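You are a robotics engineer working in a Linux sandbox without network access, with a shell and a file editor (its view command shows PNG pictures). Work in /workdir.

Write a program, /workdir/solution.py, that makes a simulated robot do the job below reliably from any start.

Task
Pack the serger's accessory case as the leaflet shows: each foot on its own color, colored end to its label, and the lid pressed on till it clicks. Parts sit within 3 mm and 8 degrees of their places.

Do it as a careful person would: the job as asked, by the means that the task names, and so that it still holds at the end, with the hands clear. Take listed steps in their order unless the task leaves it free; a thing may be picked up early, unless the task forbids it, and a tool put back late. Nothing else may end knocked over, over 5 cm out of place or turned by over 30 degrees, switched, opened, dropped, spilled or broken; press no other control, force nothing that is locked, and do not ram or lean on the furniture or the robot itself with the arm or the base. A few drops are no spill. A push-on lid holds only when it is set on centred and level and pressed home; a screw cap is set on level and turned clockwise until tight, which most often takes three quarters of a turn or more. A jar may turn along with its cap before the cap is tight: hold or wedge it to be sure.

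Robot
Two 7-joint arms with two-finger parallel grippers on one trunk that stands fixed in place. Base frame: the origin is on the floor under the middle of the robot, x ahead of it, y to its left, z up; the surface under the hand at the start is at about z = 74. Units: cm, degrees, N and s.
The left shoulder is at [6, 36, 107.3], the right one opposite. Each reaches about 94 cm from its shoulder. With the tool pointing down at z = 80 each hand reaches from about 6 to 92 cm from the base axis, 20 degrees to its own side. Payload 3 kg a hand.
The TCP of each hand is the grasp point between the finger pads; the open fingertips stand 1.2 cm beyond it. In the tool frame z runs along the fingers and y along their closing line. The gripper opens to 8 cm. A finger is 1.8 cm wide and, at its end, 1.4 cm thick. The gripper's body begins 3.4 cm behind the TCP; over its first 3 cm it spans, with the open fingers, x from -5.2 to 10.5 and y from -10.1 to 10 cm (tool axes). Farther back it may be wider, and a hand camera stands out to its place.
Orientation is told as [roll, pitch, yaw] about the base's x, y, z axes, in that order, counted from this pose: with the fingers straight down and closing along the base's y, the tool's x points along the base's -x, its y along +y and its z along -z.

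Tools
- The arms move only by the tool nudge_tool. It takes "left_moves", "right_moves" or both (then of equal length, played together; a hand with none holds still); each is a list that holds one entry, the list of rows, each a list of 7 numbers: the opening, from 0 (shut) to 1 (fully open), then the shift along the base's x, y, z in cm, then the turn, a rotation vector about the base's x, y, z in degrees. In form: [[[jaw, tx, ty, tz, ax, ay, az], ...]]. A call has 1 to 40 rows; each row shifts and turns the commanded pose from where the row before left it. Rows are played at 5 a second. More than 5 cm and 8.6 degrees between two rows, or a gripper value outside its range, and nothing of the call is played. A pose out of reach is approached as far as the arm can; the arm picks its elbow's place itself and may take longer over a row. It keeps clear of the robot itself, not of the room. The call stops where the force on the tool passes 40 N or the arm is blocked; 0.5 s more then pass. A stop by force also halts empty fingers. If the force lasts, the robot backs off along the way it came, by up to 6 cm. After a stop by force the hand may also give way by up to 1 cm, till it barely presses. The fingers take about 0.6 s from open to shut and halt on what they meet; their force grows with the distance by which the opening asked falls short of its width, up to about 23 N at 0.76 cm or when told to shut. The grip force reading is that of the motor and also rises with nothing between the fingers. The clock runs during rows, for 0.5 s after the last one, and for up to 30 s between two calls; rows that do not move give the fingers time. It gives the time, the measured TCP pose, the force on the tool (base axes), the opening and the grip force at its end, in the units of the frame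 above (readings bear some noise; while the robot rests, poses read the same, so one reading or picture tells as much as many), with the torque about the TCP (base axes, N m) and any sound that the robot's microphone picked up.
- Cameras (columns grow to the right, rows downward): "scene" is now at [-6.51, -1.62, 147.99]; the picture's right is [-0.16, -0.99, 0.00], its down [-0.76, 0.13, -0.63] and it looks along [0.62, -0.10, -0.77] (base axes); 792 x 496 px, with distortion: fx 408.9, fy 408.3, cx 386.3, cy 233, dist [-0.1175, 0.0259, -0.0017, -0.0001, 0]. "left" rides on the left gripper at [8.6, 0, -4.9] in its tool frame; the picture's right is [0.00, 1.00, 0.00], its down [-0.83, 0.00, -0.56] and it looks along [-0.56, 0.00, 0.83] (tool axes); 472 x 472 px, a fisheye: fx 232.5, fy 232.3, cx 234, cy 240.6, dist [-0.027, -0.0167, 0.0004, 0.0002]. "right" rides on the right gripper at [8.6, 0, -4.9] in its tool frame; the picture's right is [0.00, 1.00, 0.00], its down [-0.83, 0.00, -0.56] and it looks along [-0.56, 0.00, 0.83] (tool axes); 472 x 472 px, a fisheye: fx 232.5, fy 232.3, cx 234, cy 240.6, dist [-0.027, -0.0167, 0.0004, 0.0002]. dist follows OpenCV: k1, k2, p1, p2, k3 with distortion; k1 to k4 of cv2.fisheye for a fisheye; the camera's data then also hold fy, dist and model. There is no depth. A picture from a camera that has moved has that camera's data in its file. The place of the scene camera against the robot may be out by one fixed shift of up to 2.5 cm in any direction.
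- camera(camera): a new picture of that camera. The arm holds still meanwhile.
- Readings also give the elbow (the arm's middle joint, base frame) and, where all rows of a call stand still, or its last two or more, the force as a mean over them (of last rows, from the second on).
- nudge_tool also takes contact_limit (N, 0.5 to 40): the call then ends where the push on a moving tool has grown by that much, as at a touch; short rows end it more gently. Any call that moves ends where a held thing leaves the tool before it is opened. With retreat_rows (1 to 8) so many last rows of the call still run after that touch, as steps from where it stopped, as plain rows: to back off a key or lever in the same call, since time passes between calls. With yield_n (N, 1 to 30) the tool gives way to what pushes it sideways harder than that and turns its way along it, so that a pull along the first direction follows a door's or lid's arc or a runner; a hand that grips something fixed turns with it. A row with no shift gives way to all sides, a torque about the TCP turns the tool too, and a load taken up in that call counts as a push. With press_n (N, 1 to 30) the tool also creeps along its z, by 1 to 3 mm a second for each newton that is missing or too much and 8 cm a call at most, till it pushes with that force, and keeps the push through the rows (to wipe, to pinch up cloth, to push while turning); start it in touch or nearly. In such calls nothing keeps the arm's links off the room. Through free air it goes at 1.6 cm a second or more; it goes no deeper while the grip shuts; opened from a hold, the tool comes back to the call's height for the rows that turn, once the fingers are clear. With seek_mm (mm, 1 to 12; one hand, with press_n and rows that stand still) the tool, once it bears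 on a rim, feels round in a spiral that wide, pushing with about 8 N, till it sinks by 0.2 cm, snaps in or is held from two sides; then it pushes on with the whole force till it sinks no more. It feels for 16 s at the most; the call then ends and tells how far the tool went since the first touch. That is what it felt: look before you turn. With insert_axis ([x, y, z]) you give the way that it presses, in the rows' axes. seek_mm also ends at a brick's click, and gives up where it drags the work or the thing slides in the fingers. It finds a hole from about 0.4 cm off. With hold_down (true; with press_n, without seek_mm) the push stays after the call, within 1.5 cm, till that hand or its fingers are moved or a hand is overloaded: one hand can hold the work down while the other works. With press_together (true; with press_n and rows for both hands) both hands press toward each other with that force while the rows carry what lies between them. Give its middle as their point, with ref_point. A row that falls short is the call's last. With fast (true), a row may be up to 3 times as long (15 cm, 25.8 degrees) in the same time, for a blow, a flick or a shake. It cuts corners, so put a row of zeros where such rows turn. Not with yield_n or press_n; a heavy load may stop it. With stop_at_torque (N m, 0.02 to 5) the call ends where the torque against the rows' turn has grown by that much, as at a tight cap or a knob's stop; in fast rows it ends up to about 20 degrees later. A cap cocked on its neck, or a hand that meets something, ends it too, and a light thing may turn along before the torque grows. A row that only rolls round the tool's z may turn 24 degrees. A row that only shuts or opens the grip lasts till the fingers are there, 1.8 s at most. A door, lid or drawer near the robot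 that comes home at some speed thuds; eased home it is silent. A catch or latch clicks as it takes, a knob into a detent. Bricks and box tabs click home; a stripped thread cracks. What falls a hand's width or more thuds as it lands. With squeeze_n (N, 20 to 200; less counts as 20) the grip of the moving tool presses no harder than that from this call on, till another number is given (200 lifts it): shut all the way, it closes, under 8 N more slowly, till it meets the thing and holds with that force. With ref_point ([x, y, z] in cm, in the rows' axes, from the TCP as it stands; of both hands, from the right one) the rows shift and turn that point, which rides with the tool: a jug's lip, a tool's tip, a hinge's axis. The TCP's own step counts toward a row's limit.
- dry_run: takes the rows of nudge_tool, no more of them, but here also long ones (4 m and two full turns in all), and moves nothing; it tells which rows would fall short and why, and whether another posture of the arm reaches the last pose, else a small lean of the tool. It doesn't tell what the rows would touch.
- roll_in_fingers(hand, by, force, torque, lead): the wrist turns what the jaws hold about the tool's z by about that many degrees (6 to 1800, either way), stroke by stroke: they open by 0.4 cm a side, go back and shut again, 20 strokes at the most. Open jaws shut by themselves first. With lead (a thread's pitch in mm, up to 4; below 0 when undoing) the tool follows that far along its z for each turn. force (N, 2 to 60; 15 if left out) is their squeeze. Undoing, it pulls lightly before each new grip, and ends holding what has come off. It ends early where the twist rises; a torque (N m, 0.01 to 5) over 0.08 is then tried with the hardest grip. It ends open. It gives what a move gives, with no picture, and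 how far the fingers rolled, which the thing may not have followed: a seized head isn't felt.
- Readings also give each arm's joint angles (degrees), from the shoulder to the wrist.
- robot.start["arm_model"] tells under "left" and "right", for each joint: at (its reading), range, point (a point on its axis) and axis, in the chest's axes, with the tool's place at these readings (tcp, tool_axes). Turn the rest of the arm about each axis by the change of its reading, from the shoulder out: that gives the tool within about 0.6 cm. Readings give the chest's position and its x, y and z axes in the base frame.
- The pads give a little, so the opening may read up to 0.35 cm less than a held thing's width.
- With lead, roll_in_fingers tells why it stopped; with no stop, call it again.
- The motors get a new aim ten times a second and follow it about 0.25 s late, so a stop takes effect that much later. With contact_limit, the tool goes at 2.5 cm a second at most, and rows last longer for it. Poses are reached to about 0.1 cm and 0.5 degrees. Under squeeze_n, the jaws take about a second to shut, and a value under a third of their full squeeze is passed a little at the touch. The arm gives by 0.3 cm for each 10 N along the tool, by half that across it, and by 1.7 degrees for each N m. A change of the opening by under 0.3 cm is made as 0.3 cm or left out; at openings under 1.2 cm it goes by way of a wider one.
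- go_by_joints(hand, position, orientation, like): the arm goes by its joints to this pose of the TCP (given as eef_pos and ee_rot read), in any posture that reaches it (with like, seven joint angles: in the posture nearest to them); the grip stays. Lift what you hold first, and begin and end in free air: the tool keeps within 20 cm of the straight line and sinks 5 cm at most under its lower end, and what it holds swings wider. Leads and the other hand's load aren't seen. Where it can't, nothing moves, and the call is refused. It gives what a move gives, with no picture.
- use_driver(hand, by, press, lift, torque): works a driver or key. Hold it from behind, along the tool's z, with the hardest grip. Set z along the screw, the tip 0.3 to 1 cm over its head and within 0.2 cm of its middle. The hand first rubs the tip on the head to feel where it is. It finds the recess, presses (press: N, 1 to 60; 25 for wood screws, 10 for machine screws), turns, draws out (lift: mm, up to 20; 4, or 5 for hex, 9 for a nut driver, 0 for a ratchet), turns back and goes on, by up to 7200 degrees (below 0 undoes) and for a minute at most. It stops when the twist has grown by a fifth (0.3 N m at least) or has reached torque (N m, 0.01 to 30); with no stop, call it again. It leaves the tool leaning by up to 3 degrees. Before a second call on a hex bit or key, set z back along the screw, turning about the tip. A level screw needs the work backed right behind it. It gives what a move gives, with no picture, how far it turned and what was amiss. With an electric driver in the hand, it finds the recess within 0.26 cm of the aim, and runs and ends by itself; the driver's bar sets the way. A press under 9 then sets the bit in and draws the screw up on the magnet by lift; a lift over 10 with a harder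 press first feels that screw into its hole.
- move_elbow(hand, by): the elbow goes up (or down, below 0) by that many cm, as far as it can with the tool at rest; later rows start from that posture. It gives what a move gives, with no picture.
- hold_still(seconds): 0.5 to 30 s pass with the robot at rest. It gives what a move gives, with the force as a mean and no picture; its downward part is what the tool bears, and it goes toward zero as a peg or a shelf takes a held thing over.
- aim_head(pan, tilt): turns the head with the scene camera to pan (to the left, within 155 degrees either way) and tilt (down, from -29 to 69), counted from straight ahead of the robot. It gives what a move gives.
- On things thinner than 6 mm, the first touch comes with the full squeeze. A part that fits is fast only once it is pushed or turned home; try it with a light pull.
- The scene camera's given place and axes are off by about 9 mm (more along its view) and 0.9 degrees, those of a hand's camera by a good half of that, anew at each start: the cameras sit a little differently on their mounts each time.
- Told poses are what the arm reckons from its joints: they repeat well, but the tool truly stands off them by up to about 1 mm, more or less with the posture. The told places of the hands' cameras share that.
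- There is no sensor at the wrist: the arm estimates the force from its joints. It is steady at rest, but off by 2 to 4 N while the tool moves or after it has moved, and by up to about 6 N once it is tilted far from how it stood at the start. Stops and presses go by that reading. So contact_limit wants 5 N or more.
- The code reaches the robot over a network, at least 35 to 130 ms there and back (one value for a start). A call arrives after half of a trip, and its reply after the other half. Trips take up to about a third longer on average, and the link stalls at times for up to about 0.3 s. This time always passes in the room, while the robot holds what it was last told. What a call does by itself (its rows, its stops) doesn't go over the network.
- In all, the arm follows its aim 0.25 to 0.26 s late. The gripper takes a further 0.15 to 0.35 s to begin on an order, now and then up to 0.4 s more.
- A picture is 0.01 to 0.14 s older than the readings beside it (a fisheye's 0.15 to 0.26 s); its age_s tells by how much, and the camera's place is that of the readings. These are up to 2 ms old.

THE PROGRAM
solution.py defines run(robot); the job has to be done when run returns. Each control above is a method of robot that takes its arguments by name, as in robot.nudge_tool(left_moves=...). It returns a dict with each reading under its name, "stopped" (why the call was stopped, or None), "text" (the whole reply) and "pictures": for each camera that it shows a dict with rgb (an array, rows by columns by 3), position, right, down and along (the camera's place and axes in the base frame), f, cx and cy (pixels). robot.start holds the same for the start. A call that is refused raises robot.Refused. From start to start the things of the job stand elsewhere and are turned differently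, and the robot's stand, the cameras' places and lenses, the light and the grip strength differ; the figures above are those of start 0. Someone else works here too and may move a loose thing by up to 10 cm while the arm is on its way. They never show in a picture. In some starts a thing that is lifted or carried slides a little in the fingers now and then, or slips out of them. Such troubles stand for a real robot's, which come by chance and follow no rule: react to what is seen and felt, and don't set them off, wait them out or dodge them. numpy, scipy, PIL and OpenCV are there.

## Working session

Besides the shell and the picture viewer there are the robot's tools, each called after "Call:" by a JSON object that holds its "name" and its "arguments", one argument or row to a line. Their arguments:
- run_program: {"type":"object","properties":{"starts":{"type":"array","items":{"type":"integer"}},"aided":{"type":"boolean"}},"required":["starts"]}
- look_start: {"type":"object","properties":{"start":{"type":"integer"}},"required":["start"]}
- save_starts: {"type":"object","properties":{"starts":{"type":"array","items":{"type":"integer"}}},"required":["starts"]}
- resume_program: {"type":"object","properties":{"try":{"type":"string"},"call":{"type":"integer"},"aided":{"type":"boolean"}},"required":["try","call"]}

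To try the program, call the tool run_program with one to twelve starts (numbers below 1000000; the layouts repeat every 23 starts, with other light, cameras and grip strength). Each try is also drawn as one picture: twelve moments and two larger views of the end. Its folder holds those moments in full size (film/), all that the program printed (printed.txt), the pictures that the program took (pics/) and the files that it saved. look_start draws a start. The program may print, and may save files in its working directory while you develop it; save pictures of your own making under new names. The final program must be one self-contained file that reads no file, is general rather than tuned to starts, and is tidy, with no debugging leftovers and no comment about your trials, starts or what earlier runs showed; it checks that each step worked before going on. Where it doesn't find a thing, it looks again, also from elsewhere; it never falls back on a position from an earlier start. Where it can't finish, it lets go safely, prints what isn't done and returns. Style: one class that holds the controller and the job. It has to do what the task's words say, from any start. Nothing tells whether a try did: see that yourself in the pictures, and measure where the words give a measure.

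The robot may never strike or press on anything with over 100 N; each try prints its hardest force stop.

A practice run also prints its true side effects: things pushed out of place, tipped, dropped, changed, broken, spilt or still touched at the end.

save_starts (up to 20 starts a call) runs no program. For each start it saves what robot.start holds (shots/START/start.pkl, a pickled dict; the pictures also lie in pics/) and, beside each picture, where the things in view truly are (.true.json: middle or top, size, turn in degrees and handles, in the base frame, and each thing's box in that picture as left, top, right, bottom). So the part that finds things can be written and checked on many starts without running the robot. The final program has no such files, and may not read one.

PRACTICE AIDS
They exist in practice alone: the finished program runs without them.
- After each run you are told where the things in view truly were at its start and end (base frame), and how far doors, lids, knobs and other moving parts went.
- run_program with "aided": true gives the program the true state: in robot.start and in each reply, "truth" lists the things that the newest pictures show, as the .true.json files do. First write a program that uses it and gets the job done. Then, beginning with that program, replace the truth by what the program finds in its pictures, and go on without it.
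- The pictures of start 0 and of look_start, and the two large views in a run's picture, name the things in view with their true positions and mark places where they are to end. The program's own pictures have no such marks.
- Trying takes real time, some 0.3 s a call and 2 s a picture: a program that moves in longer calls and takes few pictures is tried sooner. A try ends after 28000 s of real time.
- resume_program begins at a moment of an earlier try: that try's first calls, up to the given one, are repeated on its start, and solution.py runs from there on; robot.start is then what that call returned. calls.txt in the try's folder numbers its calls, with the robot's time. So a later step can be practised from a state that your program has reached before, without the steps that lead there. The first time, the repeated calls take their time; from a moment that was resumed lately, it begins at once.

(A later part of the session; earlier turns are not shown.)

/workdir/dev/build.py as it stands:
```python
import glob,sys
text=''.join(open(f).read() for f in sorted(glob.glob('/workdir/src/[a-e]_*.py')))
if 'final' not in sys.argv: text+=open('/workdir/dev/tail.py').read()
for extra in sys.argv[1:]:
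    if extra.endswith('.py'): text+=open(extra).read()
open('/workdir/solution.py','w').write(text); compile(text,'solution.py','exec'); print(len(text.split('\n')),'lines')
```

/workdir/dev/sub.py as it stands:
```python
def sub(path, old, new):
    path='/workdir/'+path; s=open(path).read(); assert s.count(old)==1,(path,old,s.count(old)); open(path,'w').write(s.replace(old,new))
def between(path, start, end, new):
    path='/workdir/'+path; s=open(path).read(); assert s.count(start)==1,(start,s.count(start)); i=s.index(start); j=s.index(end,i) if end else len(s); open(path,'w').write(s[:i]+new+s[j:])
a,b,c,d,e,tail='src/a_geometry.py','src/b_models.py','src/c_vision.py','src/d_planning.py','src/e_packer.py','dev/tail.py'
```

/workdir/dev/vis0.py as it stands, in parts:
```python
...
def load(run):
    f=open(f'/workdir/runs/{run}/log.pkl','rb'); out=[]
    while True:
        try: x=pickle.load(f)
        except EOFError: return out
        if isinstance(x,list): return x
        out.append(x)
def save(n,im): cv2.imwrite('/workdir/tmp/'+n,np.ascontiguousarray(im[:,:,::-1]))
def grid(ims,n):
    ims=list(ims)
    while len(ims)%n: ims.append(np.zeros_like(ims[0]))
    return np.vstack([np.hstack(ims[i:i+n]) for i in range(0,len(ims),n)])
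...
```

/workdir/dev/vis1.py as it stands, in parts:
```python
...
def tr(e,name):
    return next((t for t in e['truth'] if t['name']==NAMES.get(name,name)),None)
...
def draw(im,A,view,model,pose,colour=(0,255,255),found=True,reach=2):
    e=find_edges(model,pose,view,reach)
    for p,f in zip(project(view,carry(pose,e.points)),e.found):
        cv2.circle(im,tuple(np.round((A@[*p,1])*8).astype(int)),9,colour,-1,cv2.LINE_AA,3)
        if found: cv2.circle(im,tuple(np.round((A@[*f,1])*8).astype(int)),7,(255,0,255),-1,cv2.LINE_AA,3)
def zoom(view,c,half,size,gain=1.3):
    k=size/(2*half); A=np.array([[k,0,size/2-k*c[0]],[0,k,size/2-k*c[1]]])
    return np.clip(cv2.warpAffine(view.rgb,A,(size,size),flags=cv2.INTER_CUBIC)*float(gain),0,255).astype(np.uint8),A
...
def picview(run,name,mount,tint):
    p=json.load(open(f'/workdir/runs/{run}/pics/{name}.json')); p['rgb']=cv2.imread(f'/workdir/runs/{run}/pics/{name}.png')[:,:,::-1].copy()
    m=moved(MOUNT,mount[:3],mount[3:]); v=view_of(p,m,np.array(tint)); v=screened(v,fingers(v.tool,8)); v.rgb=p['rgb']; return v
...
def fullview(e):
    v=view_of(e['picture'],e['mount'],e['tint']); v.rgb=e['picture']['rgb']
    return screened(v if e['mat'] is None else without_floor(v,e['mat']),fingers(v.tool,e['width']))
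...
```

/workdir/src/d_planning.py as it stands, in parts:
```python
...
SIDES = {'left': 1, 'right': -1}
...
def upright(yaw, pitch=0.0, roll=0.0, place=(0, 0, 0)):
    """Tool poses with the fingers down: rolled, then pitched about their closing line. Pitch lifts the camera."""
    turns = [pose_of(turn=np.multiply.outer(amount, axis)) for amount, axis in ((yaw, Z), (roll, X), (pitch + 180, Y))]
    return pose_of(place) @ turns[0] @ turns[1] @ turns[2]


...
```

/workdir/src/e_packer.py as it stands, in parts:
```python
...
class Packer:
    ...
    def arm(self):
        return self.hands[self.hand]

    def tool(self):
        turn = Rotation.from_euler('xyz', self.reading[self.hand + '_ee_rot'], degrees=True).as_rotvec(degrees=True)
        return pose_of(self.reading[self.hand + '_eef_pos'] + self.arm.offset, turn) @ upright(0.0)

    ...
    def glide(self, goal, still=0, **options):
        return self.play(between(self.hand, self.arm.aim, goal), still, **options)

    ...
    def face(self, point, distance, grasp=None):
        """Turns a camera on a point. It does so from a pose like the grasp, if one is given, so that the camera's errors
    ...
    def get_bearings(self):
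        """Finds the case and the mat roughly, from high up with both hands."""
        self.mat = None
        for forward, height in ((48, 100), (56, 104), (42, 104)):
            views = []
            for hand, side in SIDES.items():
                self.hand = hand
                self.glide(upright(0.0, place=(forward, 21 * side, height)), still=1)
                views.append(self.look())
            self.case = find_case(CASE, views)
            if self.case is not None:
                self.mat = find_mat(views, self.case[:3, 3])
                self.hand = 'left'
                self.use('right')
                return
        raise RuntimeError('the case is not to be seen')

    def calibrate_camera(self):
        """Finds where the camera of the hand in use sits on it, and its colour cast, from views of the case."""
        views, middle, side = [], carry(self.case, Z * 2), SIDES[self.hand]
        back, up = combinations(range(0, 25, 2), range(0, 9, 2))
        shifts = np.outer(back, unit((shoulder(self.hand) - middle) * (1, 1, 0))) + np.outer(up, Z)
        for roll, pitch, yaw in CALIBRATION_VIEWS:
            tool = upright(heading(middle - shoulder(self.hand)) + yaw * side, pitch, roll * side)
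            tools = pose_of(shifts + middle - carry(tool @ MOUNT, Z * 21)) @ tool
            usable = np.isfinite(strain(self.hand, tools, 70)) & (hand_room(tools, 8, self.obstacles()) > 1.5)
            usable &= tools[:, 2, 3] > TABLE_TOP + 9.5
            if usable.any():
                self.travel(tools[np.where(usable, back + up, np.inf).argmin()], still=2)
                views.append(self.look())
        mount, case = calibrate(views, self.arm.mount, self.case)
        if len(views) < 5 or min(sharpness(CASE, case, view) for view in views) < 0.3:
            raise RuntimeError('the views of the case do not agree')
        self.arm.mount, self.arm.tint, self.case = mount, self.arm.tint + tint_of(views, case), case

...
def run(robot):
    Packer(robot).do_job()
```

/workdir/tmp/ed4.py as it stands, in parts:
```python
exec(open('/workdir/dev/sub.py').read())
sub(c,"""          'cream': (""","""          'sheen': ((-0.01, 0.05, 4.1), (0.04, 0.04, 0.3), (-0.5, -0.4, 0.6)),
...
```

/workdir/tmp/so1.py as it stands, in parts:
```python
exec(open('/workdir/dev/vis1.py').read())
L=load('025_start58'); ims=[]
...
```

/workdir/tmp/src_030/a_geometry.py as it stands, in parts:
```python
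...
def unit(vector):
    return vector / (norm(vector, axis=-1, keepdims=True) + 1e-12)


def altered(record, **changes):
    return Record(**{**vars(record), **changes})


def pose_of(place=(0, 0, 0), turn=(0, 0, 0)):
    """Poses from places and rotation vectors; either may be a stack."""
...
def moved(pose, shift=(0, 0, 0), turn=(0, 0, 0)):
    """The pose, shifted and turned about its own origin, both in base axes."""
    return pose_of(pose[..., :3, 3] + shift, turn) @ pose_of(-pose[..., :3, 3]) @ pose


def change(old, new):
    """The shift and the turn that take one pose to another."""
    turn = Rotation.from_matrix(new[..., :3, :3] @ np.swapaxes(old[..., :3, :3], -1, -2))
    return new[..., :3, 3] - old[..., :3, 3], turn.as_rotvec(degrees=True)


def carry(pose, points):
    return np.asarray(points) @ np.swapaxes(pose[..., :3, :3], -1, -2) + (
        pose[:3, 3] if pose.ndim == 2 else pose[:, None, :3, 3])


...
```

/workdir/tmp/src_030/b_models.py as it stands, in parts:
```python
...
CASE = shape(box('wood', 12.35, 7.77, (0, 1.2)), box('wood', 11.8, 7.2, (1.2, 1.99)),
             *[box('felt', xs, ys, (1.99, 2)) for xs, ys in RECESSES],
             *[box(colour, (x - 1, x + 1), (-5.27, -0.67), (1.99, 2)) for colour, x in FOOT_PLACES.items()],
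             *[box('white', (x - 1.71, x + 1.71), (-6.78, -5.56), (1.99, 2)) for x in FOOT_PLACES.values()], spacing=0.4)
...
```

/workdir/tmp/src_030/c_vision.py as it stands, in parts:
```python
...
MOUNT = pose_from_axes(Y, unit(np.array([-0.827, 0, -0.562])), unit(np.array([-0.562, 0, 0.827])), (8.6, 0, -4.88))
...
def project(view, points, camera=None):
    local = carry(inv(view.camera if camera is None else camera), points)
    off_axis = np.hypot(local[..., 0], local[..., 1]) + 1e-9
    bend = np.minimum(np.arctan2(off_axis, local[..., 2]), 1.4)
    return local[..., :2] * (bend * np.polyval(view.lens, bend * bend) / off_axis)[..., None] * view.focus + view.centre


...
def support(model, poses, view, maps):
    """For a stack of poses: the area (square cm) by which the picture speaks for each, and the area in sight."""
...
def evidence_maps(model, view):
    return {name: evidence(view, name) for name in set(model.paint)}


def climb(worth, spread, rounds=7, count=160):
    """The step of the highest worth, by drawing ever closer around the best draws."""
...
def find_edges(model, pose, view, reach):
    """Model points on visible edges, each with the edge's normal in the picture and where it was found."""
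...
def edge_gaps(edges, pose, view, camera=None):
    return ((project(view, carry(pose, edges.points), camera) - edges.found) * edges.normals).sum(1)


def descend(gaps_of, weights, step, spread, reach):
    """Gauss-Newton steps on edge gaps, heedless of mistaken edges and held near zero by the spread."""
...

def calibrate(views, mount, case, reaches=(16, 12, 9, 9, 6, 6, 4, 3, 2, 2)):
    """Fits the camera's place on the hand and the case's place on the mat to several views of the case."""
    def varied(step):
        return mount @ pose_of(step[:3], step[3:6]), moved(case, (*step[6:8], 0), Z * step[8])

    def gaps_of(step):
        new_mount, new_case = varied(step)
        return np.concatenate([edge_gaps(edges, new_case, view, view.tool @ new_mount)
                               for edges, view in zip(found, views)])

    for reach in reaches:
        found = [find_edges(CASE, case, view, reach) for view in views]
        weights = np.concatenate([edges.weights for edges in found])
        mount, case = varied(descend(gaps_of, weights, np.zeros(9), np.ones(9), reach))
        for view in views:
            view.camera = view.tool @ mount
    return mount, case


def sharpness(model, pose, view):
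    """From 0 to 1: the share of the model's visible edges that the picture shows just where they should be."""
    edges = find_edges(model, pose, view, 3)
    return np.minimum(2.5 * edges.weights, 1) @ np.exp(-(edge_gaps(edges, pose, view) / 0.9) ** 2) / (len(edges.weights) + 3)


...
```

```bash
cd /workdir && awk '/^-- thimble/{f=1} f' runs/030_start83/trace.txt | grep -v " note \|survey\|joints" | sed -n 22,60p | cut -c1-260
```

```text
 276   582s l choose_plan NO PLAN (5.1s)
 282   609s l choose_plan RELOC ax1 skew 0 pitch -25 roll 4 open 4.7/1.7 str 71.5 tw -12 -> [46. 12.] pitch -25 tw 83 (1.2s)
 282   609s l TROUBLE in travel: the way is blocked
-- thimble failures 5
 284   615s l find_case_again  (4.3s)
 311   682s l choose_plan RELOC ax0 skew 0 pitch -25 roll 1 open 2.4/1.7 str 71.4 tw -5 -> [64. 32.] pitch -25 tw 91 (1.1s)
 316   700s l choose_plan NO PLAN (4.1s)
 316   700s l TROUBLE in approach: there is no way to grip it
-- thimble failures 6
 318   709s l find_case_again  (4.1s)
 318   709s l choose_plan NO PLAN (3.9s)
 324   735s l choose_plan RELOC ax1 skew 0 pitch -26 roll 7 open 3.0/1.7 str 70.9 tw -9 -> [46. 12.] pitch -27 tw 83 (1.2s)
 327   744s l choose_plan RELOC ax1 skew 0 pitch -25 roll 4 open 4.7/1.7 str 71.5 tw -11 -> [46. 12.] pitch -25 tw 83 (2.6s)
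      shut 1.63
 331   753s l pick width 1.63/1.72 (0.0s)
-- thimble failures 0
      dry: left hand would fall short: row 1, 2, 3, 4, 5, 6 (row 1: joint 5, 6 at its end (1 is at the shoulder); short by 0.7 cm and 15.0 degrees; another posture of the arm reache
      dry: left hand would fall short: row 1, 2, 3, 4, 5, 6, 7, 8, 9 (row 1: joint 5, 6 at its end (1 is at the shoulder); short by 0.7 cm and 15.0 degrees; another posture of the a
      dry: left hand would fall short: row 2, 3, 4, 5, 6, 7, 8, 9 (row 2: joint 5, 6 at its end (1 is at the shoulder); short by 0.7 cm and 19.0 degrees; another posture of the arm 
      dry: left hand would fall short: row 2, 3, 4, 5, 6, 7 (row 2: joint 5, 6 at its end (1 is at the shoulder); short by 0.7 cm and 19.0 degrees; another posture of the arm reache
      dry: left hand would fall short: row 1, 3, 4, 5, 6, 7, 8, 9 (row 1: joint 5, 6 at its end (1 is at the shoulder); short by 0.3 cm and 4.0 degrees; another posture of the arm r
      dry: left hand would fall short: row 1, 3, 4, 5, 6 (row 1: joint 5, 6 at its end (1 is at the shoulder); short by 0.3 cm and 4.0 degrees; another posture of the arm reaches th
      dry: left hand would fall short: row 2, 4, 5, 6, 7, 8, 9 (row 2: joint 5, 6 at its end (1 is at the shoulder); short by 0.2 cm and 6.0 degrees; another posture of the arm reac
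      dry: left hand would fall short: row 2, 4, 5, 6, 7 (row 2: joint 5, 6 at its end (1 is at the shoulder); short by 0.2 cm and 6.0 degrees; another posture of the arm reaches th
      dry: left hand would fall short: row 1, 3, 4, 5, 6 (row 1: joint 5, 6 at its end (1 is at the shoulder); short by 0.3 cm and 7.0 degrees; another posture of the arm reaches th
      dry: left hand would fall short: row 1, 3, 4, 5, 6, 7, 8, 9, 10 (row 1: joint 5, 6 at its end (1 is at the shoulder); short by 0.3 cm and 7.0 degrees; another posture of the a
      dry: left hand would fall short: row 1, 2, 3, 4, 5 (row 1: joint 5, 6 at its end (1 is at the shoulder); short by 0.8 cm and 15.0 degrees; another posture of the arm reaches t
      dry: left hand would fall short: row 1, 2, 3, 4, 5 (row 1: joint 5, 6 at its end (1 is at the shoulder); short by 0.8 cm and 15.0 degrees; another posture of the arm reaches t
      dry: left hand would fall short: row 1, 2, 3, 4, 5 (row 1: joint 5, 6 at its end (1 is at the shoulder); short by 0.8 cm and 12.0 degrees; another posture of the arm reaches t
      dry: left hand would fall short: row 1, 2, 3, 4, 5 (row 1: joint 5, 6 at its end (1 is at the shoulder); short by 0.8 cm and 14.0 degrees; another posture of the arm reaches t
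      dry: left hand would fall short: row 1, 2, 3, 4, 5 (row 1: joint 5, 6 at its end (1 is at the shoulder); short by 0.8 cm and 13.0 degrees; another posture of the arm reaches t
      dry: left hand would fall short: row 1, 2, 3, 4, 5 (row 1: joint 5, 6 at its end (1 is at the shoulder); short by 0.8 cm and 12.0 degrees; another posture of the arm reaches t
      dry: left hand would fall short: row 1, 2, 3, 4, 5 (row 1: joint 5, 6 at its end (1 is at the shoulder); short by 0.9 cm and 15.0 degrees; another posture of the arm reaches t
      dry: left hand would fall short: row 2, 3, 4, 5, 6 (row 2: joint 5, 6 at its end (1 is at the shoulder); short by 1.0 cm and 19.0 degrees; another posture of the arm reaches t
      dry: left hand would fall short: row 1, 2, 3, 4, 5 (row 1: joint 5, 6 at its end (1 is at the shoulder); short by 0.7 cm and 11.0 degrees; another posture of the arm reaches t
      dry: left hand would fall short: row 1, 2, 3, 4, 5 (row 1: joint 5, 6 at its end (1 is at the shoulder); short by 0.9 cm and 14.0 degrees; another posture of the arm reaches t
      dry: left hand would fall short: row 1, 2, 3, 4, 5 (row 1: joint 5, 6 at its end (1 is at the shoulder); short by 0.8 cm and 14.0 degrees; another posture of the arm reaches t
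      dry: left hand would fall short: row 1, 2, 3, 4, 5 (row 1: joint 5, 6 at its end (1 is at the shoulder); short by 0.8 cm and 14.0 degrees; another posture of the arm reaches t
      dry: left hand would fall short: row 1, 2, 3, 4, 5 (row 1: joint 5, 6 at its end (1 is at the shoulder); short by 0.8 cm and 14.0 degrees; another posture of the arm reaches t
```

```bash
cd /workdir && for x in "78 looper" "91 looper" "81 needle.case" "87 needle.ins"; do set -- $x; echo "=== $x"; awk -v pat="^-- $2" '$0 ~ /^-- /{f=($0 ~ pat)} f' runs/030_start$1/trace.txt | grep -v " note \|survey\|joints\|choose_plan\|shut\|find_case" | awk '/ press to /{printf "%s/%s/%s ", $6,$8,$10; p=1; next} {if(p)print ""; p=0; print}' | cut -c1-420 | head -24; done
```

```text
=== 78 looper
-- looper brush failures 0
1552  1803s r pick width 1.09/1.18 (0.0s)
1554  1809s r measure_load held change [-0.   -0.05  0.    0.    0.    0.01] err [-0.15  0.3  -0.13] dyaw 0.1 tilt 0.2/0; goal [-0.04 -0.    0.05 -0.27]; case err [-0.04 -0.01  0.  ] dyaw -0.2 tilt 0.0/0 (0.4s)
0.20:/0.50/3.6 0.20:/0.52/4.1 0.20:/0.52/3.6 0.20:/0.42/2.2 0.20:/0.51/5.5 0.20:/0.49/4.8 0.20:/0.51/4.4 0.20:/0.42/2.0 0.20:/0.40/2.9 0.20:/0.51/4.7 0.20:/0.49/4.9 
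1587  1852s r TROUBLE in lower_into_seat: it does not go into its place
-- looper brush failures 1
1607  1890s r pick width 1.09/1.18 (0.0s)
1609  1893s r measure_load held change [ 0.   -0.05 -0.    0.    0.01 -0.  ] err [ 0.05  0.29 -0.08] dyaw 0.5 tilt 0.1/0; goal [-0.02  0.01  0.01  0.4 ]; case err [-0.05  0.    0.  ] dyaw -0.1 tilt 0.0/0 (0.4s)
0.20:/0.49/4.8 0.20:/0.42/2.9 0.20:/0.50/4.7 0.20:/0.20/-1.2 -0.35:/-0.03/4.9 -0.08:/-0.03/0.5 
1628  1919s r check_seat looper brush True err [-0.01  0.2  -0.07] dyaw 0.1 tilt 0.0/0 distinct True off  (0.2s)
1632  1926s r check_seat piping foot True err [0.09 0.06 0.01] dyaw -0.2 tilt 0.0/0 distinct True off  (0.2s)
1632  1926s r check_seat elastic foot True err [ 0.2  -0.04 -0.01] dyaw -0.2 tilt 0.0/0 distinct True off  (0.2s)
1632  1926s r check_seat blind hem foot True err [0.21 0.06 0.05] dyaw -1.2 tilt 0.0/0 distinct True off  (0.2s)
1632  1926s r check_seat oil bottle True err [0.04 0.12 0.05] dyaw 0.8 tilt 0.0/0 distinct True off  (0.2s)
1632  1926s r check_seat looper brush True err [ 0.04  0.22 -0.07] dyaw -0.2 tilt 0.0/0 distinct True off  (0.1s)
1636  1933s r check_seat beading foot True err [ 0.2  -0.    0.01] dyaw -0.1 tilt 0.0/0 distinct True off  (0.2s)
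1636  1933s r check_seat needle case True err [0.02 0.12 0.03] dyaw -0.1 tilt 0.0/0 distinct True off  (0.1s)
1636  1933s r check_seat needle inserter True err [0.04 0.21 0.  ] dyaw -0.1 tilt 0.0/0 distinct True off  (0.1s)
=== 91 looper
-- looper brush failures 0
 618  1161s r pick width 1.10/1.18 (0.0s)
 620  1168s r glide stopped [ 0.06  0.05 -0.03] from goal F 0.4 (0.0s)
-- looper brush failures 0
 636  1194s r pick width 1.10/1.18 (0.0s)
 638  1198s r measure_load held change [-0.   -0.14  0.    0.   -0.01 -0.01] err [ 0.02 -0.21 -0.01] dyaw 0.2 tilt 0.1/1; goal [ 0.21 -0.31 -0.06 -0.27]; case err [ 0.15 -0.06  0.  ] dyaw -0.1 tilt 0.0/0 (0.7s)
0.20:/0.50/7.0 0.20:/0.49/7.6 0.20:/0.51/5.9 0.20:/0.50/6.3 0.20:/0.30/3.1 0.20:/0.50/4.9 0.20:/0.49/6.3 0.20:/0.51/5.0 0.20:/0.52/4.5 0.20:/0.43/5.2 0.20:/0.29/3.0 -0.35:/0.19/11.6 
 672  1243s r TROUBLE in lower_into_seat: it does not go into its place
-- looper brush failures 1
 692  1279s r pick width 1.10/1.18 (0.0s)
 694  1282s r measure_load held change [ 0.   -0.13  0.    0.   -0.    0.01] err [ 0.05 -0.17 -0.07] dyaw -0.1 tilt 0.0/0; goal [ 0.1  -0.05 -0.    0.02]; case err [ 0.12 -0.03  0.  ] dyaw -0.1 tilt 0.0/0 (0.5s)
0.20:/0.43/4.7 0.20:/0.46/5.0 0.20:/0.44/6.8 0.20:/0.47/5.6 0.20:/0.39/3.5 0.20:/0.46/4.1 0.20:/0.47/4.1 0.20:/0.50/3.6 0.20:/0.49/4.1 0.20:/0.44/4.8 0.20:/0.27/3.9 -0.35:/0.13/10.9 
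 728  1328s r TROUBLE in lower_into_seat: it does not go into its place
-- looper brush failures 2
-- looper brush failures 2
 780  1426s r pick width 1.10/1.18 (0.0s)
 782  1429s r measure_load held change [-0.   -0.15  0.    0.   -0.    0.  ] err [ 0.05 -0.15 -0.19] dyaw -0.3 tilt 0.2/0; goal [0.04 0.05 0.01 0.2 ]; case err [ 0.11 -0.07  0.  ] dyaw -0.1 tilt 0.0/0 (0.5s)
0.20:/0.32/3.6 0.20:/0.39/4.7 0.20:/0.34/4.4 0.20:/0.40/5.8 0.20:/0.23/1.2 -0.35:/-0.11/5.1 -0.16:/-0.11/3.7 
 804  1460s r check_seat looper brush True err [-0.16  0.2  -0.07] dyaw 0.1 tilt 0.0/0 distinct True off  (0.1s)
 810  1476s l check_seat piping foot True err [-0.01  0.09  0.01] dyaw -0.1 tilt 0.0/0 distinct True off  (0.2s)
 810  1476s l check_seat elastic foot True err [-0.01  0.09 -0.01] dyaw -0.1 tilt 0.0/0 distinct True off  (0.1s)
 810  1476s l check_seat oil bottle True err [0.   0.02 0.05] dyaw -1.1 tilt 0.0/0 distinct True off  (0.2s)
 810  1476s l check_seat looper brush True err [-0.2  -0.09 -0.07] dyaw -0.1 tilt 0.0/0 distinct True off  (0.1s)
 814  1484s l check_seat cording foot True err [-0.08  0.11 -0.03] dyaw 0.2 tilt 0.0/0 distinct True off  (0.2s)
=== 81 needle.case
-- needle case failures 0
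 472  1002s l pick width 1.51/1.52 (0.0s)
-- needle case failures 0
 490  1028s l pick width 1.51/1.52 (0.0s)
 492  1031s l measure_load held change [-0.   -0.06  0.01 -0.   -0.   -0.  ] err [ 0.03  0.05 -0.05] dyaw 0.2 tilt 0.1/0; goal [ 0.05 -0.02 -0.02  0.22]; case err [0.03 0.03 0.  ] dyaw -0.6 tilt 0.0/0 (0.5s)
0.20:/0.32/2.2 0.20:/0.35/3.6 0.20:/0.42/4.8 0.20:/0.35/2.8 0.20:/0.41/4.5 0.20:/0.49/5.0 0.20:/0.51/6.5 0.20:/0.37/2.7 0.20:/0.42/3.3 0.20:/0.44/3.1 0.20:/0.47/4.8 
 525  1073s l TROUBLE in lower_into_seat: it does not go into its place
-- needle case failures 1
 545  1107s l pick width 1.49/1.52 (0.0s)
 547  1110s l measure_load held change [-0.   -0.04  0.   -0.   -0.   -0.01] err [ 0.08  0.05 -0.04] dyaw 0.1 tilt 0.0/0; goal [-0.06 -0.07 -0.04  0.36]; case err [0.02 0.04 0.  ] dyaw -0.5 tilt 0.0/0 (0.4s)
0.20:/0.12/1.4 -0.35:/-0.01/5.2 -0.06:/-0.01/1.9 
 557  1125s l check_seat needle case True err [0.15 0.16 0.03] dyaw -0.6 tilt 0.0/0 distinct True off  (0.1s)
=== 87 needle.ins
-- needle inserter failures 0
 356   638s l pick width 6.75/6.78 (0.0s)
-- needle inserter failures 0
 374   671s l pick width 1.13/1.20 (0.0s)
 376   675s l measure_load held change [ 0.    0.15  0.    0.   -0.   -0.01] err [0.11 0.16 0.04] dyaw 0.5 tilt 0.3/0; goal [ 0.14 -0.03  0.06  0.35]; case err [0.   0.17 0.  ] dyaw -1.2 tilt 0.0/0 (0.7s)
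0.20:/0.35/5.4 0.20:/0.36/5.8 0.20:/0.38/4.5 0.20:/0.42/6.2 0.20:/0.34/2.6 0.20:/0.46/6.5 0.20:/0.49/7.0 0.20:/0.41/7.1 0.20:/0.40/7.8 0.20:/0.39/5.1 0.20:/0.35/4.4 
 409   717s l TROUBLE in lower_into_seat: it does not go into its place
-- needle inserter failures 1
 429   756s l pick width 1.13/1.20 (0.0s)
 431   759s l measure_load held change [-0.    0.14 -0.    0.    0.   -0.01] err [ 0.1   0.19 -0.02] dyaw -0.2 tilt 0.2/0; goal [0.03 0.08 0.02 0.12]; case err [0.   0.19 0.  ] dyaw -1.1 tilt 0.0/0 (0.6s)
0.20:/0.37/4.8 0.20:/0.44/5.3 0.20:/0.42/6.5 0.20:/0.47/7.2 0.20:/0.20/1.7 -0.35:/0.07/8.9 0.02:/0.07/3.6 
 453   789s l check_seat needle inserter True err [ 0.06 -0.01  0.  ] dyaw -0.1 tilt 0.0/0 distinct True off  (0.1s)
```

```bash
cd /workdir && grep -v " note \|survey\|dry:" runs/030_start83/trace.txt | awk '/^ 331 /{f=1} f' | head -24 | cut -c1-260; grep -c "dry:" runs/030_start83/trace.txt; tail -3 runs/030_start83/calls.txt | cut -c1-200; sed -n 330,345p runs/030_start83/calls.txt | cut -c1-200
```

```text
 331   753s l pick width 1.63/1.72 (0.0s)
-- thimble failures 0
 389   762s l choose_plan NO PLAN (11.1s)
      ! 390  None ['left hand out of reach, approached as far as the arm can: row 4 (row 4: joint 5, 6 at its end (1 is at the shoulder); short by 0.8 cm and 6.0 degrees)']
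 390   779s l TROUBLE in travel: the way is blocked
-- thimble failures 1
      ! 391  None ['left hand out of reach, approached as far as the arm can: row 1 (row 1: joint 5, 6 at its end (1 is at the shoulder); short by 4.0 cm and 2.0 degrees)']
 391   780s l TROUBLE in travel: the way is blocked
-- thimble failures 2
      ! 392  None ['left hand out of reach, approached as far as the arm can: row 1 (row 1: joint 5, 6 at its end (1 is at the shoulder); short by 3.9 cm and 2.0 degrees)']
 392   780s l TROUBLE in travel: the way is blocked
-- thimble failures 3
      ! 393  None ['left hand out of reach, approached as far as the arm can: row 1 (row 1: joint 5, 6 at its end (1 is at the shoulder); short by 3.8 cm and 2.0 degrees)']
 393   781s l TROUBLE in travel: the way is blocked
-- thimble failures 4
      ! 394  None ['left hand out of reach, approached as far as the arm can: row 1 (row 1: joint 5, 6 at its end (1 is at the shoulder); short by 3.8 cm and 2.0 degrees)']
 394   782s l TROUBLE in travel: the way is blocked
-- needle case failures 0
      ! 395  None ['left hand out of reach, approached as far as the arm can: row 1 (row 1: joint 5, 6 at its end (1 is at the shoulder); short by 3.8 cm and 2.0 degrees)']
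 395   783s l TROUBLE in travel: the way is blocked
-- needle case failures 1
      ! 396  None ['left hand out of reach, approached as far as the arm can: row 1 (row 1: joint 5, 6 at its end (1 is at the shoulder); short by 3.7 cm and 3.0 degrees)']
 396   784s l TROUBLE in travel: the way is blocked
-- needle case failures 2
53
680 1014.9 s nudge_tool
681 1015.7 s nudge_tool
682 1016.5 s nudge_tool
330 752.4 s nudge_tool
331 753.4 s nudge_tool
332 757.8 s nudge_tool
333 759.6 s nudge_tool
334 760.6 s nudge_tool
335 761.5 s nudge_tool
336 762.5 s nudge_tool
337 762.9 s dry_run
338 763.0 s dry_run
339 763.0 s dry_run
340 763.1 s dry_run
341 763.2 s dry_run
342 763.2 s dry_run
343 763.3 s dry_run
344 763.4 s dry_run
345 763.5 s dry_run
```

```bash
cd /workdir && export OMP_NUM_THREADS=1 && cat > tmp/ca1.py <<'E'
exec(open('/workdir/dev/vis1.py').read())
L=load('030_start91'); ims=[]
E_=[e for e in L if e['where'][0]=='calibrate_camera'][:7]
print([ (e['call'],e['hand']) for e in E_], tr(E_[0],'case'), E_[0]['case'][:3,3])
print('final mounts',{l['hand']:np.r_[change(MOUNT,l['mount'])] for l in L})
views=[fullview(e) for e in E_]
for v in views:
    c=project(v,E_[0]['case'][None,:3,3])[0]; im,A=zoom(v,c,170,380,1); draw(im,A,v,CASE,E_[0]['case'],found=False); ims.append(im)
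ims.append(ims[0]*0)
mount,case=calibrate(views,MOUNT,E_[0]['case'])
print(np.r_[change(MOUNT,mount)],case[:3,3],[round(sharpness(CASE,case,v),2) for v in views])
for v in views:
    c=project(v,case[None,:3,3])[0]; im,A=zoom(v,c,170,380,1); draw(im,A,v,CASE,case,found=False); ims.append(im)
save('a.png',grid(ims,4))
E
python3 tmp/ca1.py
```

```text
[(8, 'right'), (10, 'right'), (12, 'right'), (14, 'right'), (16, 'right'), (18, 'right'), (20, 'right')] {'name': 'accessory case', 'centre': [61.0, 6.0, 75.9], 'size': [24.8, 15.6, 2.0], 'yaw': -90.0, 'tilt': 0, 'foot_top_z': [74.9, 76.9]} [61.267  5.537 74.9  ]
final mounts {'left': array([-0.334,  0.353,  0.712,  0.008,  0.137,  0.28 ]), 'right': array([-0.309, -0.539, -1.033,  0.844, -0.169,  0.22 ])}
[ 0.542  1.188 -1.196  3.123 -0.987  2.912] [61.022  5.758 74.9  ] [np.float64(0.18), np.float64(0.32), np.float64(0.19), np.float64(0.21), np.float64(0.45), np.float64(0.26), np.float64(0.21)]
```

View /workdir/tmp/a.png

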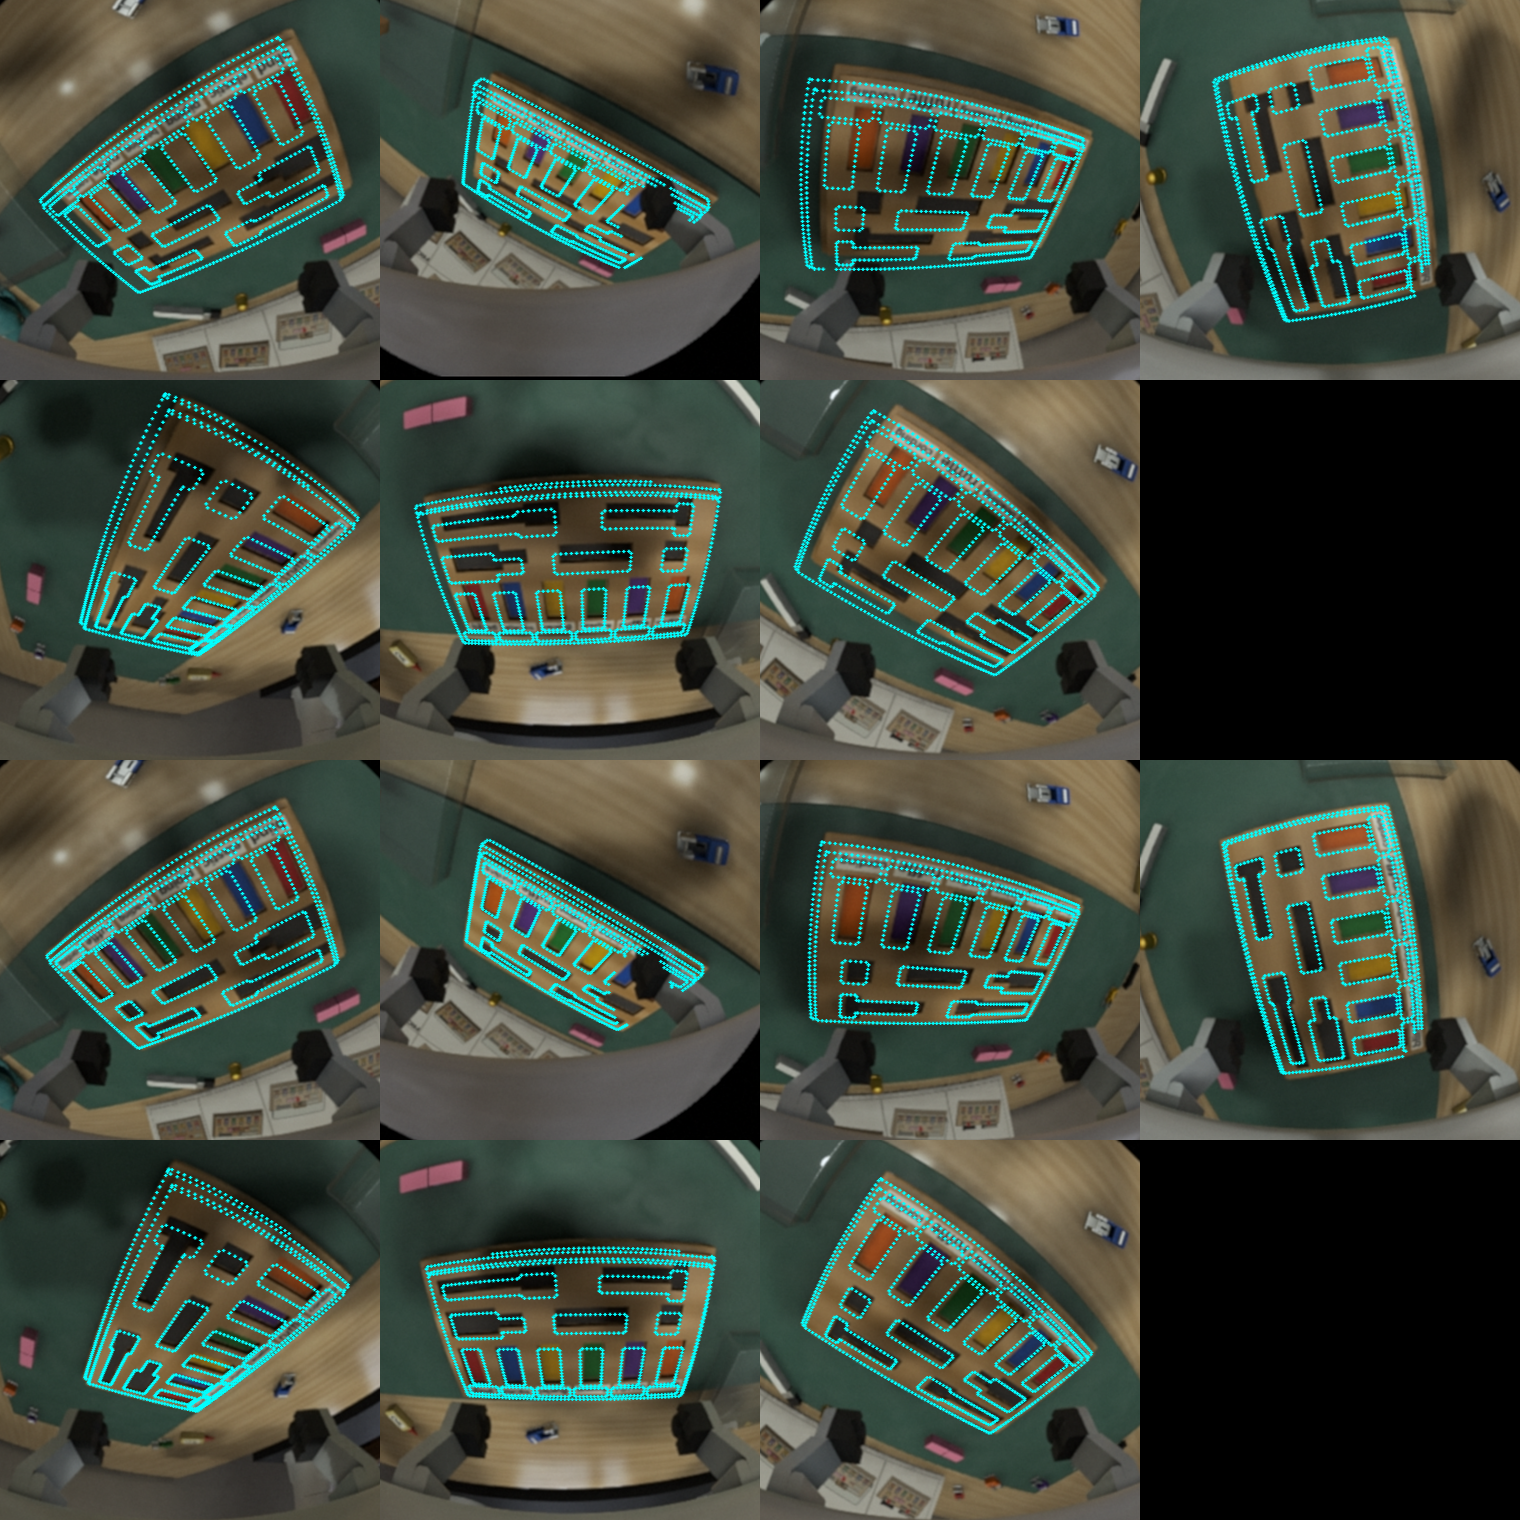

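```bash
cd /workdir && export OMP_NUM_THREADS=1 && cat > tmp/e.py <<'E'
exec(open('/workdir/dev/sub.py').read())
between(c,'def calibrate(','def sharpness(','''def calibrate(views, mount, case, reaches=(9, 6, 6, 4, 3, 2, 2)):
    """Fits the camera's place on the hand and the case's place on the mat to several views of the case: roughly to
    its colours, then to its edges."""
    def varied(step):
        on_mat = step[..., 6:]
        return mount @ pose_of(step[..., :3], step[..., 3:6]), moved(case, on_mat * (1, 1, 0), on_mat * Z)

    def worth(steps):
        mounts, cases = varied(steps)
        return sum(support(CASE, view.camera @ inv(view.tool @ mounts) @ cases, view, known)[0]
                   for view, known in zip(views, maps))

    def gaps_of(step):
        new_mount, new_case = varied(step)
        return np.concatenate([edge_gaps(edges, new_case, view, view.tool @ new_mount)
                               for edges, view in zip(found, views)])

    maps = [evidence_maps(CASE, view) for view in views]
    mount, case = varied(climb(worth, (0.7, 0.7, 0.7, 0.3, 0.3, 0.3, 0.7, 0.7, 1), rounds=6, count=96))
    for reach in reaches:
        found = [find_edges(CASE, case, altered(view, camera=view.tool @ mount), reach) for view in views]
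        weights = np.concatenate([edges.weights for edges in found])
        mount, case = varied(descend(gaps_of, weights, np.zeros(9), np.ones(9), reach))
    return mount, case


''')
sub(e,'''        mount, case = calibrate(views, self.arm.mount, self.case)
''','''        mount, case = calibrate(views, self.arm.mount, self.case)
        views = [altered(view, camera=view.tool @ mount) for view in views]
''')
E
python3 tmp/e.py && cat > dev/bench3.py <<'E'
"""calibration benchmark with extra offsets"""
exec(open('/workdir/dev/vis1.py').read())
from multiprocessing import Pool
import os
cv2.setNumThreads(1)
DATA=[r for r in sorted(os.listdir('/workdir/runs')) if r[:3] in ('021','023','030')]
def do(run):
    L=load(run); out=[]; rng=np.random.default_rng(len(run)+int(run[-2:]))
    for h in SIDES:
        E_=[e for e in L if e['where'][0]=='calibrate_camera' and e['hand']==h]; E_=[e for e in E_ if e['call']<E_[0]['call']+14]
        old=[l['mount'] for l in L if l['hand']==h][-1]; line='%s %s n%d'%(run,h[0],len(E_))
        for k in range(2):
            m0=MOUNT if k==0 else old@pose_of(unit(rng.normal(size=3))*1.6,unit(rng.normal(size=3))*1.5)
            c0=E_[0]['case'] if k==0 else moved(E_[0]['case'],rng.normal(size=3)*(.5,.5,0),Z*rng.normal())
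            views=[fullview(dict(e,mount=m0)) for e in E_]; t0=time.time()
            m,cs=calibrate(views,m0,c0); dt=time.time()-t0
            sh=[sharpness(CASE,cs,altered(v,camera=v.tool@m)) for v in views]; d=change(old,m)
            line+=' | sharp %.2f/%.2f d %.2f %.2f'%(min(sh),np.mean(sh),norm(d[0]),norm(d[1]))
        out.append(line+' %.0fs'%dt)
    return '\n'.join(out)
with Pool(2) as p:
    for r in p.imap(do,sys.argv[1:] or DATA): print(r,flush=True)
E
time python3 dev/bench3.py
```

```text
021_start46 l n7 | sharp 0.70/0.78 d 0.00 0.00 | sharp 0.70/0.78 d 0.00 0.01 2s
021_start46 r n7 | sharp 0.65/0.75 d 0.00 0.01 | sharp 0.66/0.75 d 0.00 0.01 2s
021_start47 l n7 | sharp 0.68/0.75 d 0.00 0.00 | sharp 0.68/0.75 d 0.00 0.01 2s
021_start47 r n7 | sharp 0.61/0.70 d 0.00 0.01 | sharp 0.61/0.70 d 0.00 0.01 2s
021_start48 l n7 | sharp 0.69/0.77 d 0.00 0.00 | sharp 0.69/0.77 d 0.00 0.02 2s
021_start48 r n7 | sharp 0.71/0.79 d 0.00 0.00 | sharp 0.71/0.79 d 0.00 0.01 2s
021_start51 l n7 | sharp 0.71/0.80 d 0.00 0.00 | sharp 0.71/0.80 d 0.00 0.01 2s
021_start51 r n7 | sharp 0.69/0.76 d 0.00 0.01 | sharp 0.68/0.76 d 0.00 0.01 2s
021_start52 l n7 | sharp 0.65/0.73 d 0.00 0.00 | sharp 0.65/0.73 d 0.01 0.03 2s
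021_start52 r n7 | sharp 0.69/0.76 d 0.00 0.00 | sharp 0.70/0.76 d 0.01 0.04 2s
021_start54 l n7 | sharp 0.64/0.74 d 0.00 0.00 | sharp 0.64/0.74 d 0.00 0.01 2s
021_start54 r n7 | sharp 0.69/0.76 d 0.00 0.00 | sharp 0.69/0.76 d 0.00 0.01 2s
021_start56 l n7 | sharp 0.72/0.80 d 0.00 0.00 | sharp 0.72/0.79 d 0.00 0.01 2s
021_start56 r n7 | sharp 0.71/0.78 d 0.00 0.00 | sharp 0.70/0.77 d 0.00 0.01 2s
021_start57 l n7 | sharp 0.67/0.78 d 0.00 0.00 | sharp 0.67/0.78 d 0.00 0.01 2s
021_start57 r n7 | sharp 0.67/0.77 d 0.00 0.00 | sharp 0.67/0.76 d 0.00 0.00 2s
021_start65 l n7 | sharp 0.63/0.76 d 0.00 0.00 | sharp 0.64/0.76 d 0.00 0.00 2s
021_start65 r n7 | sharp 0.69/0.77 d 0.00 0.00 | sharp 0.69/0.77 d 0.00 0.01 3s
021_start66 l n7 | sharp 0.68/0.76 d 0.00 0.00 | sharp 0.68/0.76 d 0.00 0.00 2s
021_start66 r n7 | sharp 0.67/0.79 d 0.00 0.00 | sharp 0.67/0.79 d 0.00 0.01 2s
023_start49 l n7 | sharp 0.70/0.76 d 0.00 0.00 | sharp 0.69/0.76 d 0.01 0.04 2s
023_start49 r n7 | sharp 0.65/0.75 d 0.00 0.01 | sharp 0.65/0.75 d 0.00 0.00 2s
023_start50 l n7 | sharp 0.71/0.78 d 0.00 0.00 | sharp 0.69/0.78 d 0.00 0.01 2s
023_start50 r n7 | sharp 0.59/0.72 d 0.00 0.00 | sharp 0.58/0.72 d 0.00 0.02 2s
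023_start53 l n7 | sharp 0.67/0.77 d 0.00 0.00 | sharp 0.68/0.77 d 0.00 0.03 2s
023_start53 r n7 | sharp 0.71/0.78 d 0.00 0.00 | sharp 0.71/0.78 d 0.00 0.00 2s
023_start55 l n7 | sharp 0.59/0.71 d 0.00 0.00 | sharp 0.59/0.71 d 0.00 0.01 2s
023_start55 r n7 | sharp 0.68/0.76 d 0.00 0.00 | sharp 0.68/0.76 d 0.00 0.01 2s
023_start58 l n7 | sharp 0.66/0.70 d 0.00 0.00 | sharp 0.65/0.70 d 0.00 0.01 2s
023_start58 r n7 | sharp 0.54/0.72 d 0.00 0.00 | sharp 0.53/0.71 d 0.00 0.00 2s
023_start59 l n7 | sharp 0.67/0.77 d 0.00 0.00 | sharp 0.66/0.76 d 0.00 0.01 2s
023_start59 r n7 | sharp 0.70/0.78 d 0.00 0.00 | sharp 0.70/0.78 d 0.00 0.01 2s
023_start61 l n7 | sharp 0.71/0.78 d 0.00 0.00 | sharp 0.71/0.78 d 0.00 0.01 2s
023_start61 r n7 | sharp 0.70/0.79 d 0.00 0.00 | sharp 0.68/0.78 d 0.00 0.01 2s
023_start68 l n7 | sharp 0.69/0.77 d 0.00 0.01 | sharp 0.69/0.77 d 0.00 0.00 2s
023_start68 r n7 | sharp 0.69/0.78 d 0.00 0.00 | sharp 0.69/0.77 d 0.00 0.00 2s
030_start70 l n7 | sharp 0.67/0.75 d 0.00 0.00 | sharp 0.67/0.75 d 0.01 0.04 2s
030_start70 r n7 | sharp 0.66/0.72 d 0.00 0.01 | sharp 0.65/0.71 d 0.02 0.08 2s
030_start73 l n7 | sharp 0.71/0.78 d 0.00 0.00 | sharp 0.69/0.78 d 0.00 0.01 2s
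030_start73 r n7 | sharp 0.69/0.79 d 0.00 0.00 | sharp 0.69/0.79 d 0.00 0.00 2s
030_start77 l n7 | sharp 0.64/0.75 d 0.00 0.00 | sharp 0.64/0.74 d 0.00 0.02 2s
030_start77 r n7 | sharp 0.71/0.79 d 0.00 0.00 | sharp 0.70/0.78 d 0.00 0.00 3s
030_start78 l n7 | sharp 0.64/0.75 d 0.00 0.01 | sharp 0.64/0.75 d 0.00 0.01 2s
030_start78 r n7 | sharp 0.69/0.75 d 0.00 0.01 | sharp 0.68/0.75 d 0.00 0.01 2s
030_start81 l n7 | sharp 0.59/0.71 d 0.00 0.00 | sharp 0.59/0.71 d 0.01 0.04 2s
030_start81 r n7 | sharp 0.69/0.74 d 0.00 0.00 | sharp 0.68/0.74 d 0.00 0.02 2s
030_start82 l n7 | sharp 0.70/0.77 d 0.00 0.01 | sharp 0.70/0.77 d 0.00 0.03 2s
030_start82 r n7 | sharp 0.72/0.79 d 0.01 0.08 | sharp 0.73/0.79 d 0.01 0.10 2s
030_start83 l n7 | sharp 0.66/0.74 d 0.00 0.00 | sharp 0.67/0.73 d 0.00 0.01 2s
030_start83 r n7 | sharp 0.63/0.76 d 0.00 0.00 | sharp 0.63/0.76 d 0.00 0.00 2s
030_start86 l n7 | sharp 0.53/0.69 d 0.00 0.00 | sharp 0.52/0.69 d 0.01 0.05 2s
030_start86 r n7 | sharp 0.61/0.74 d 0.00 0.01 | sharp 0.61/0.74 d 0.00 0.01 2s
030_start87 l n7 | sharp 0.53/0.68 d 0.00 0.01 | sharp 0.53/0.68 d 0.00 0.00 2s
030_start87 r n7 | sharp 0.72/0.80 d 0.00 0.00 | sharp 0.71/0.80 d 0.00 0.01 2s
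030_start88 l n7 | sharp 0.69/0.76 d 0.00 0.00 | sharp 0.68/0.75 d 0.00 0.00 2s
030_start88 r n7 | sharp 0.66/0.77 d 0.00 0.00 | sharp 0.67/0.77 d 0.00 0.00 2s
030_start90 l n7 | sharp 0.69/0.80 d 0.00 0.00 | sharp 0.70/0.80 d 0.00 0.00 2s
030_start90 r n7 | sharp 0.70/0.78 d 0.00 0.00 | sharp 0.70/0.79 d 0.00 0.02 2s
030_start91 l n7 | sharp 0.66/0.73 d 0.00 0.01 | sharp 0.66/0.73 d 0.00 0.01 2s
030_start91 r n7 | sharp 0.65/0.75 d 0.29 0.49 | sharp 0.65/0.75 d 0.29 0.50 2s
real	2m51.116s
user	5m10.732s
sys	0m16.962s
```

```bash
cd /workdir && export OMP_NUM_THREADS=1 && cat > tmp/e.py <<'E'
exec(open('/workdir/dev/sub.py').read())
sub(e,"for view in views) < 0.3:","for view in views) < 0.4:")
sub(e,'''            for hand, side in SIDES.items():
                self.hand = hand
                self.glide(upright(0.0, place=(forward, 21 * side, height)), still=1)
''','''            for hand in sorted(SIDES, key=lambda hand: hand != self.hand):
                self.hand = hand
                self.glide(upright(0.0, place=(forward, 21 * SIDES[hand], height)), still=1)
''')
E
python3 tmp/e.py
cat > tmp/body2.py <<'E'
def experiment(p):
    def show(t, r): print(t, r['time'], np.round(r['left_joint angles']), r['left_elbow'], r['left_eef_pos'], r['left_ee_rot'], r['stopped'], [l for l in r['text'].split('\n') if 'elbow' in l and 'left_elbow' not in l and 'right_elbow' not in l])
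    print([j['range'] for j in p.robot.r.start['arm_model']['left']['joints']] if 'arm_model' in p.robot.r.start else 'no model')
    p.hand = 'left'
    show('start', p.reading)
    for by in (30, 30):
        try: p.reading = p.robot.move_elbow(hand='left', by=by); show('elbow', p.reading)
        except Exception as e: print('refused', e)
    try:
        p.face(carry(p.case, Z * 2), 26); show('face', p.reading)
        p.reading = p.robot.move_elbow(hand='left', by=30); show('elbow', p.reading)
    except Exception as e: print('fail', e); show('face', p.reading)
E
python3 dev/mkexp.py tmp/body2.py 030_start83:326; python3 - <<'E'
import pickle
s=pickle.load(open('/workdir/shots/0/start.pkl','rb')); m=s['arm_model']['left']; print(m)
E
```

```text
1714 lines
030_start83 resume at call 325
{'at': [7.85, -14.04, 5.88, 138.36, 1.72, 55.68, 12.55], 'range': [[-164.0, 164.0], [-99.0, 99.0], [-164.0, 164.0], [6.0, 174.0], [-164.0, 164.0], [-33.0, 179.0], [-209.0, 119.0]], 'point': [[6.0, 36.0, 0.0], [6.0, 36.0, 0.0], [-1.59, 37.05, 30.66], [6.18, 35.12, 32.65], [41.6, 26.96, 17.77], [41.6, 26.96, 17.77], [50.18, 25.05, 7.06]], 'axis': [[0.0, 0.0, -1.0], [0.1366, 0.9906, 0.0], [0.2403, -0.0331, -0.9701], [0.2343, 0.9719, 0.0248], [-0.8055, 0.1797, 0.5647], [0.2178, 0.976, 0.0001], [0.001, -0.0003, 1.0]], 'slides': [False, False, False, False, False, False, False], 'tcp': [50.17, 25.05, -2.94], 'tool_axes': [[-1.0, 0.0006, 0.001], [0.0006, 1.0, 0.0003], [-0.001, 0.0003, -1.0]]}
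```

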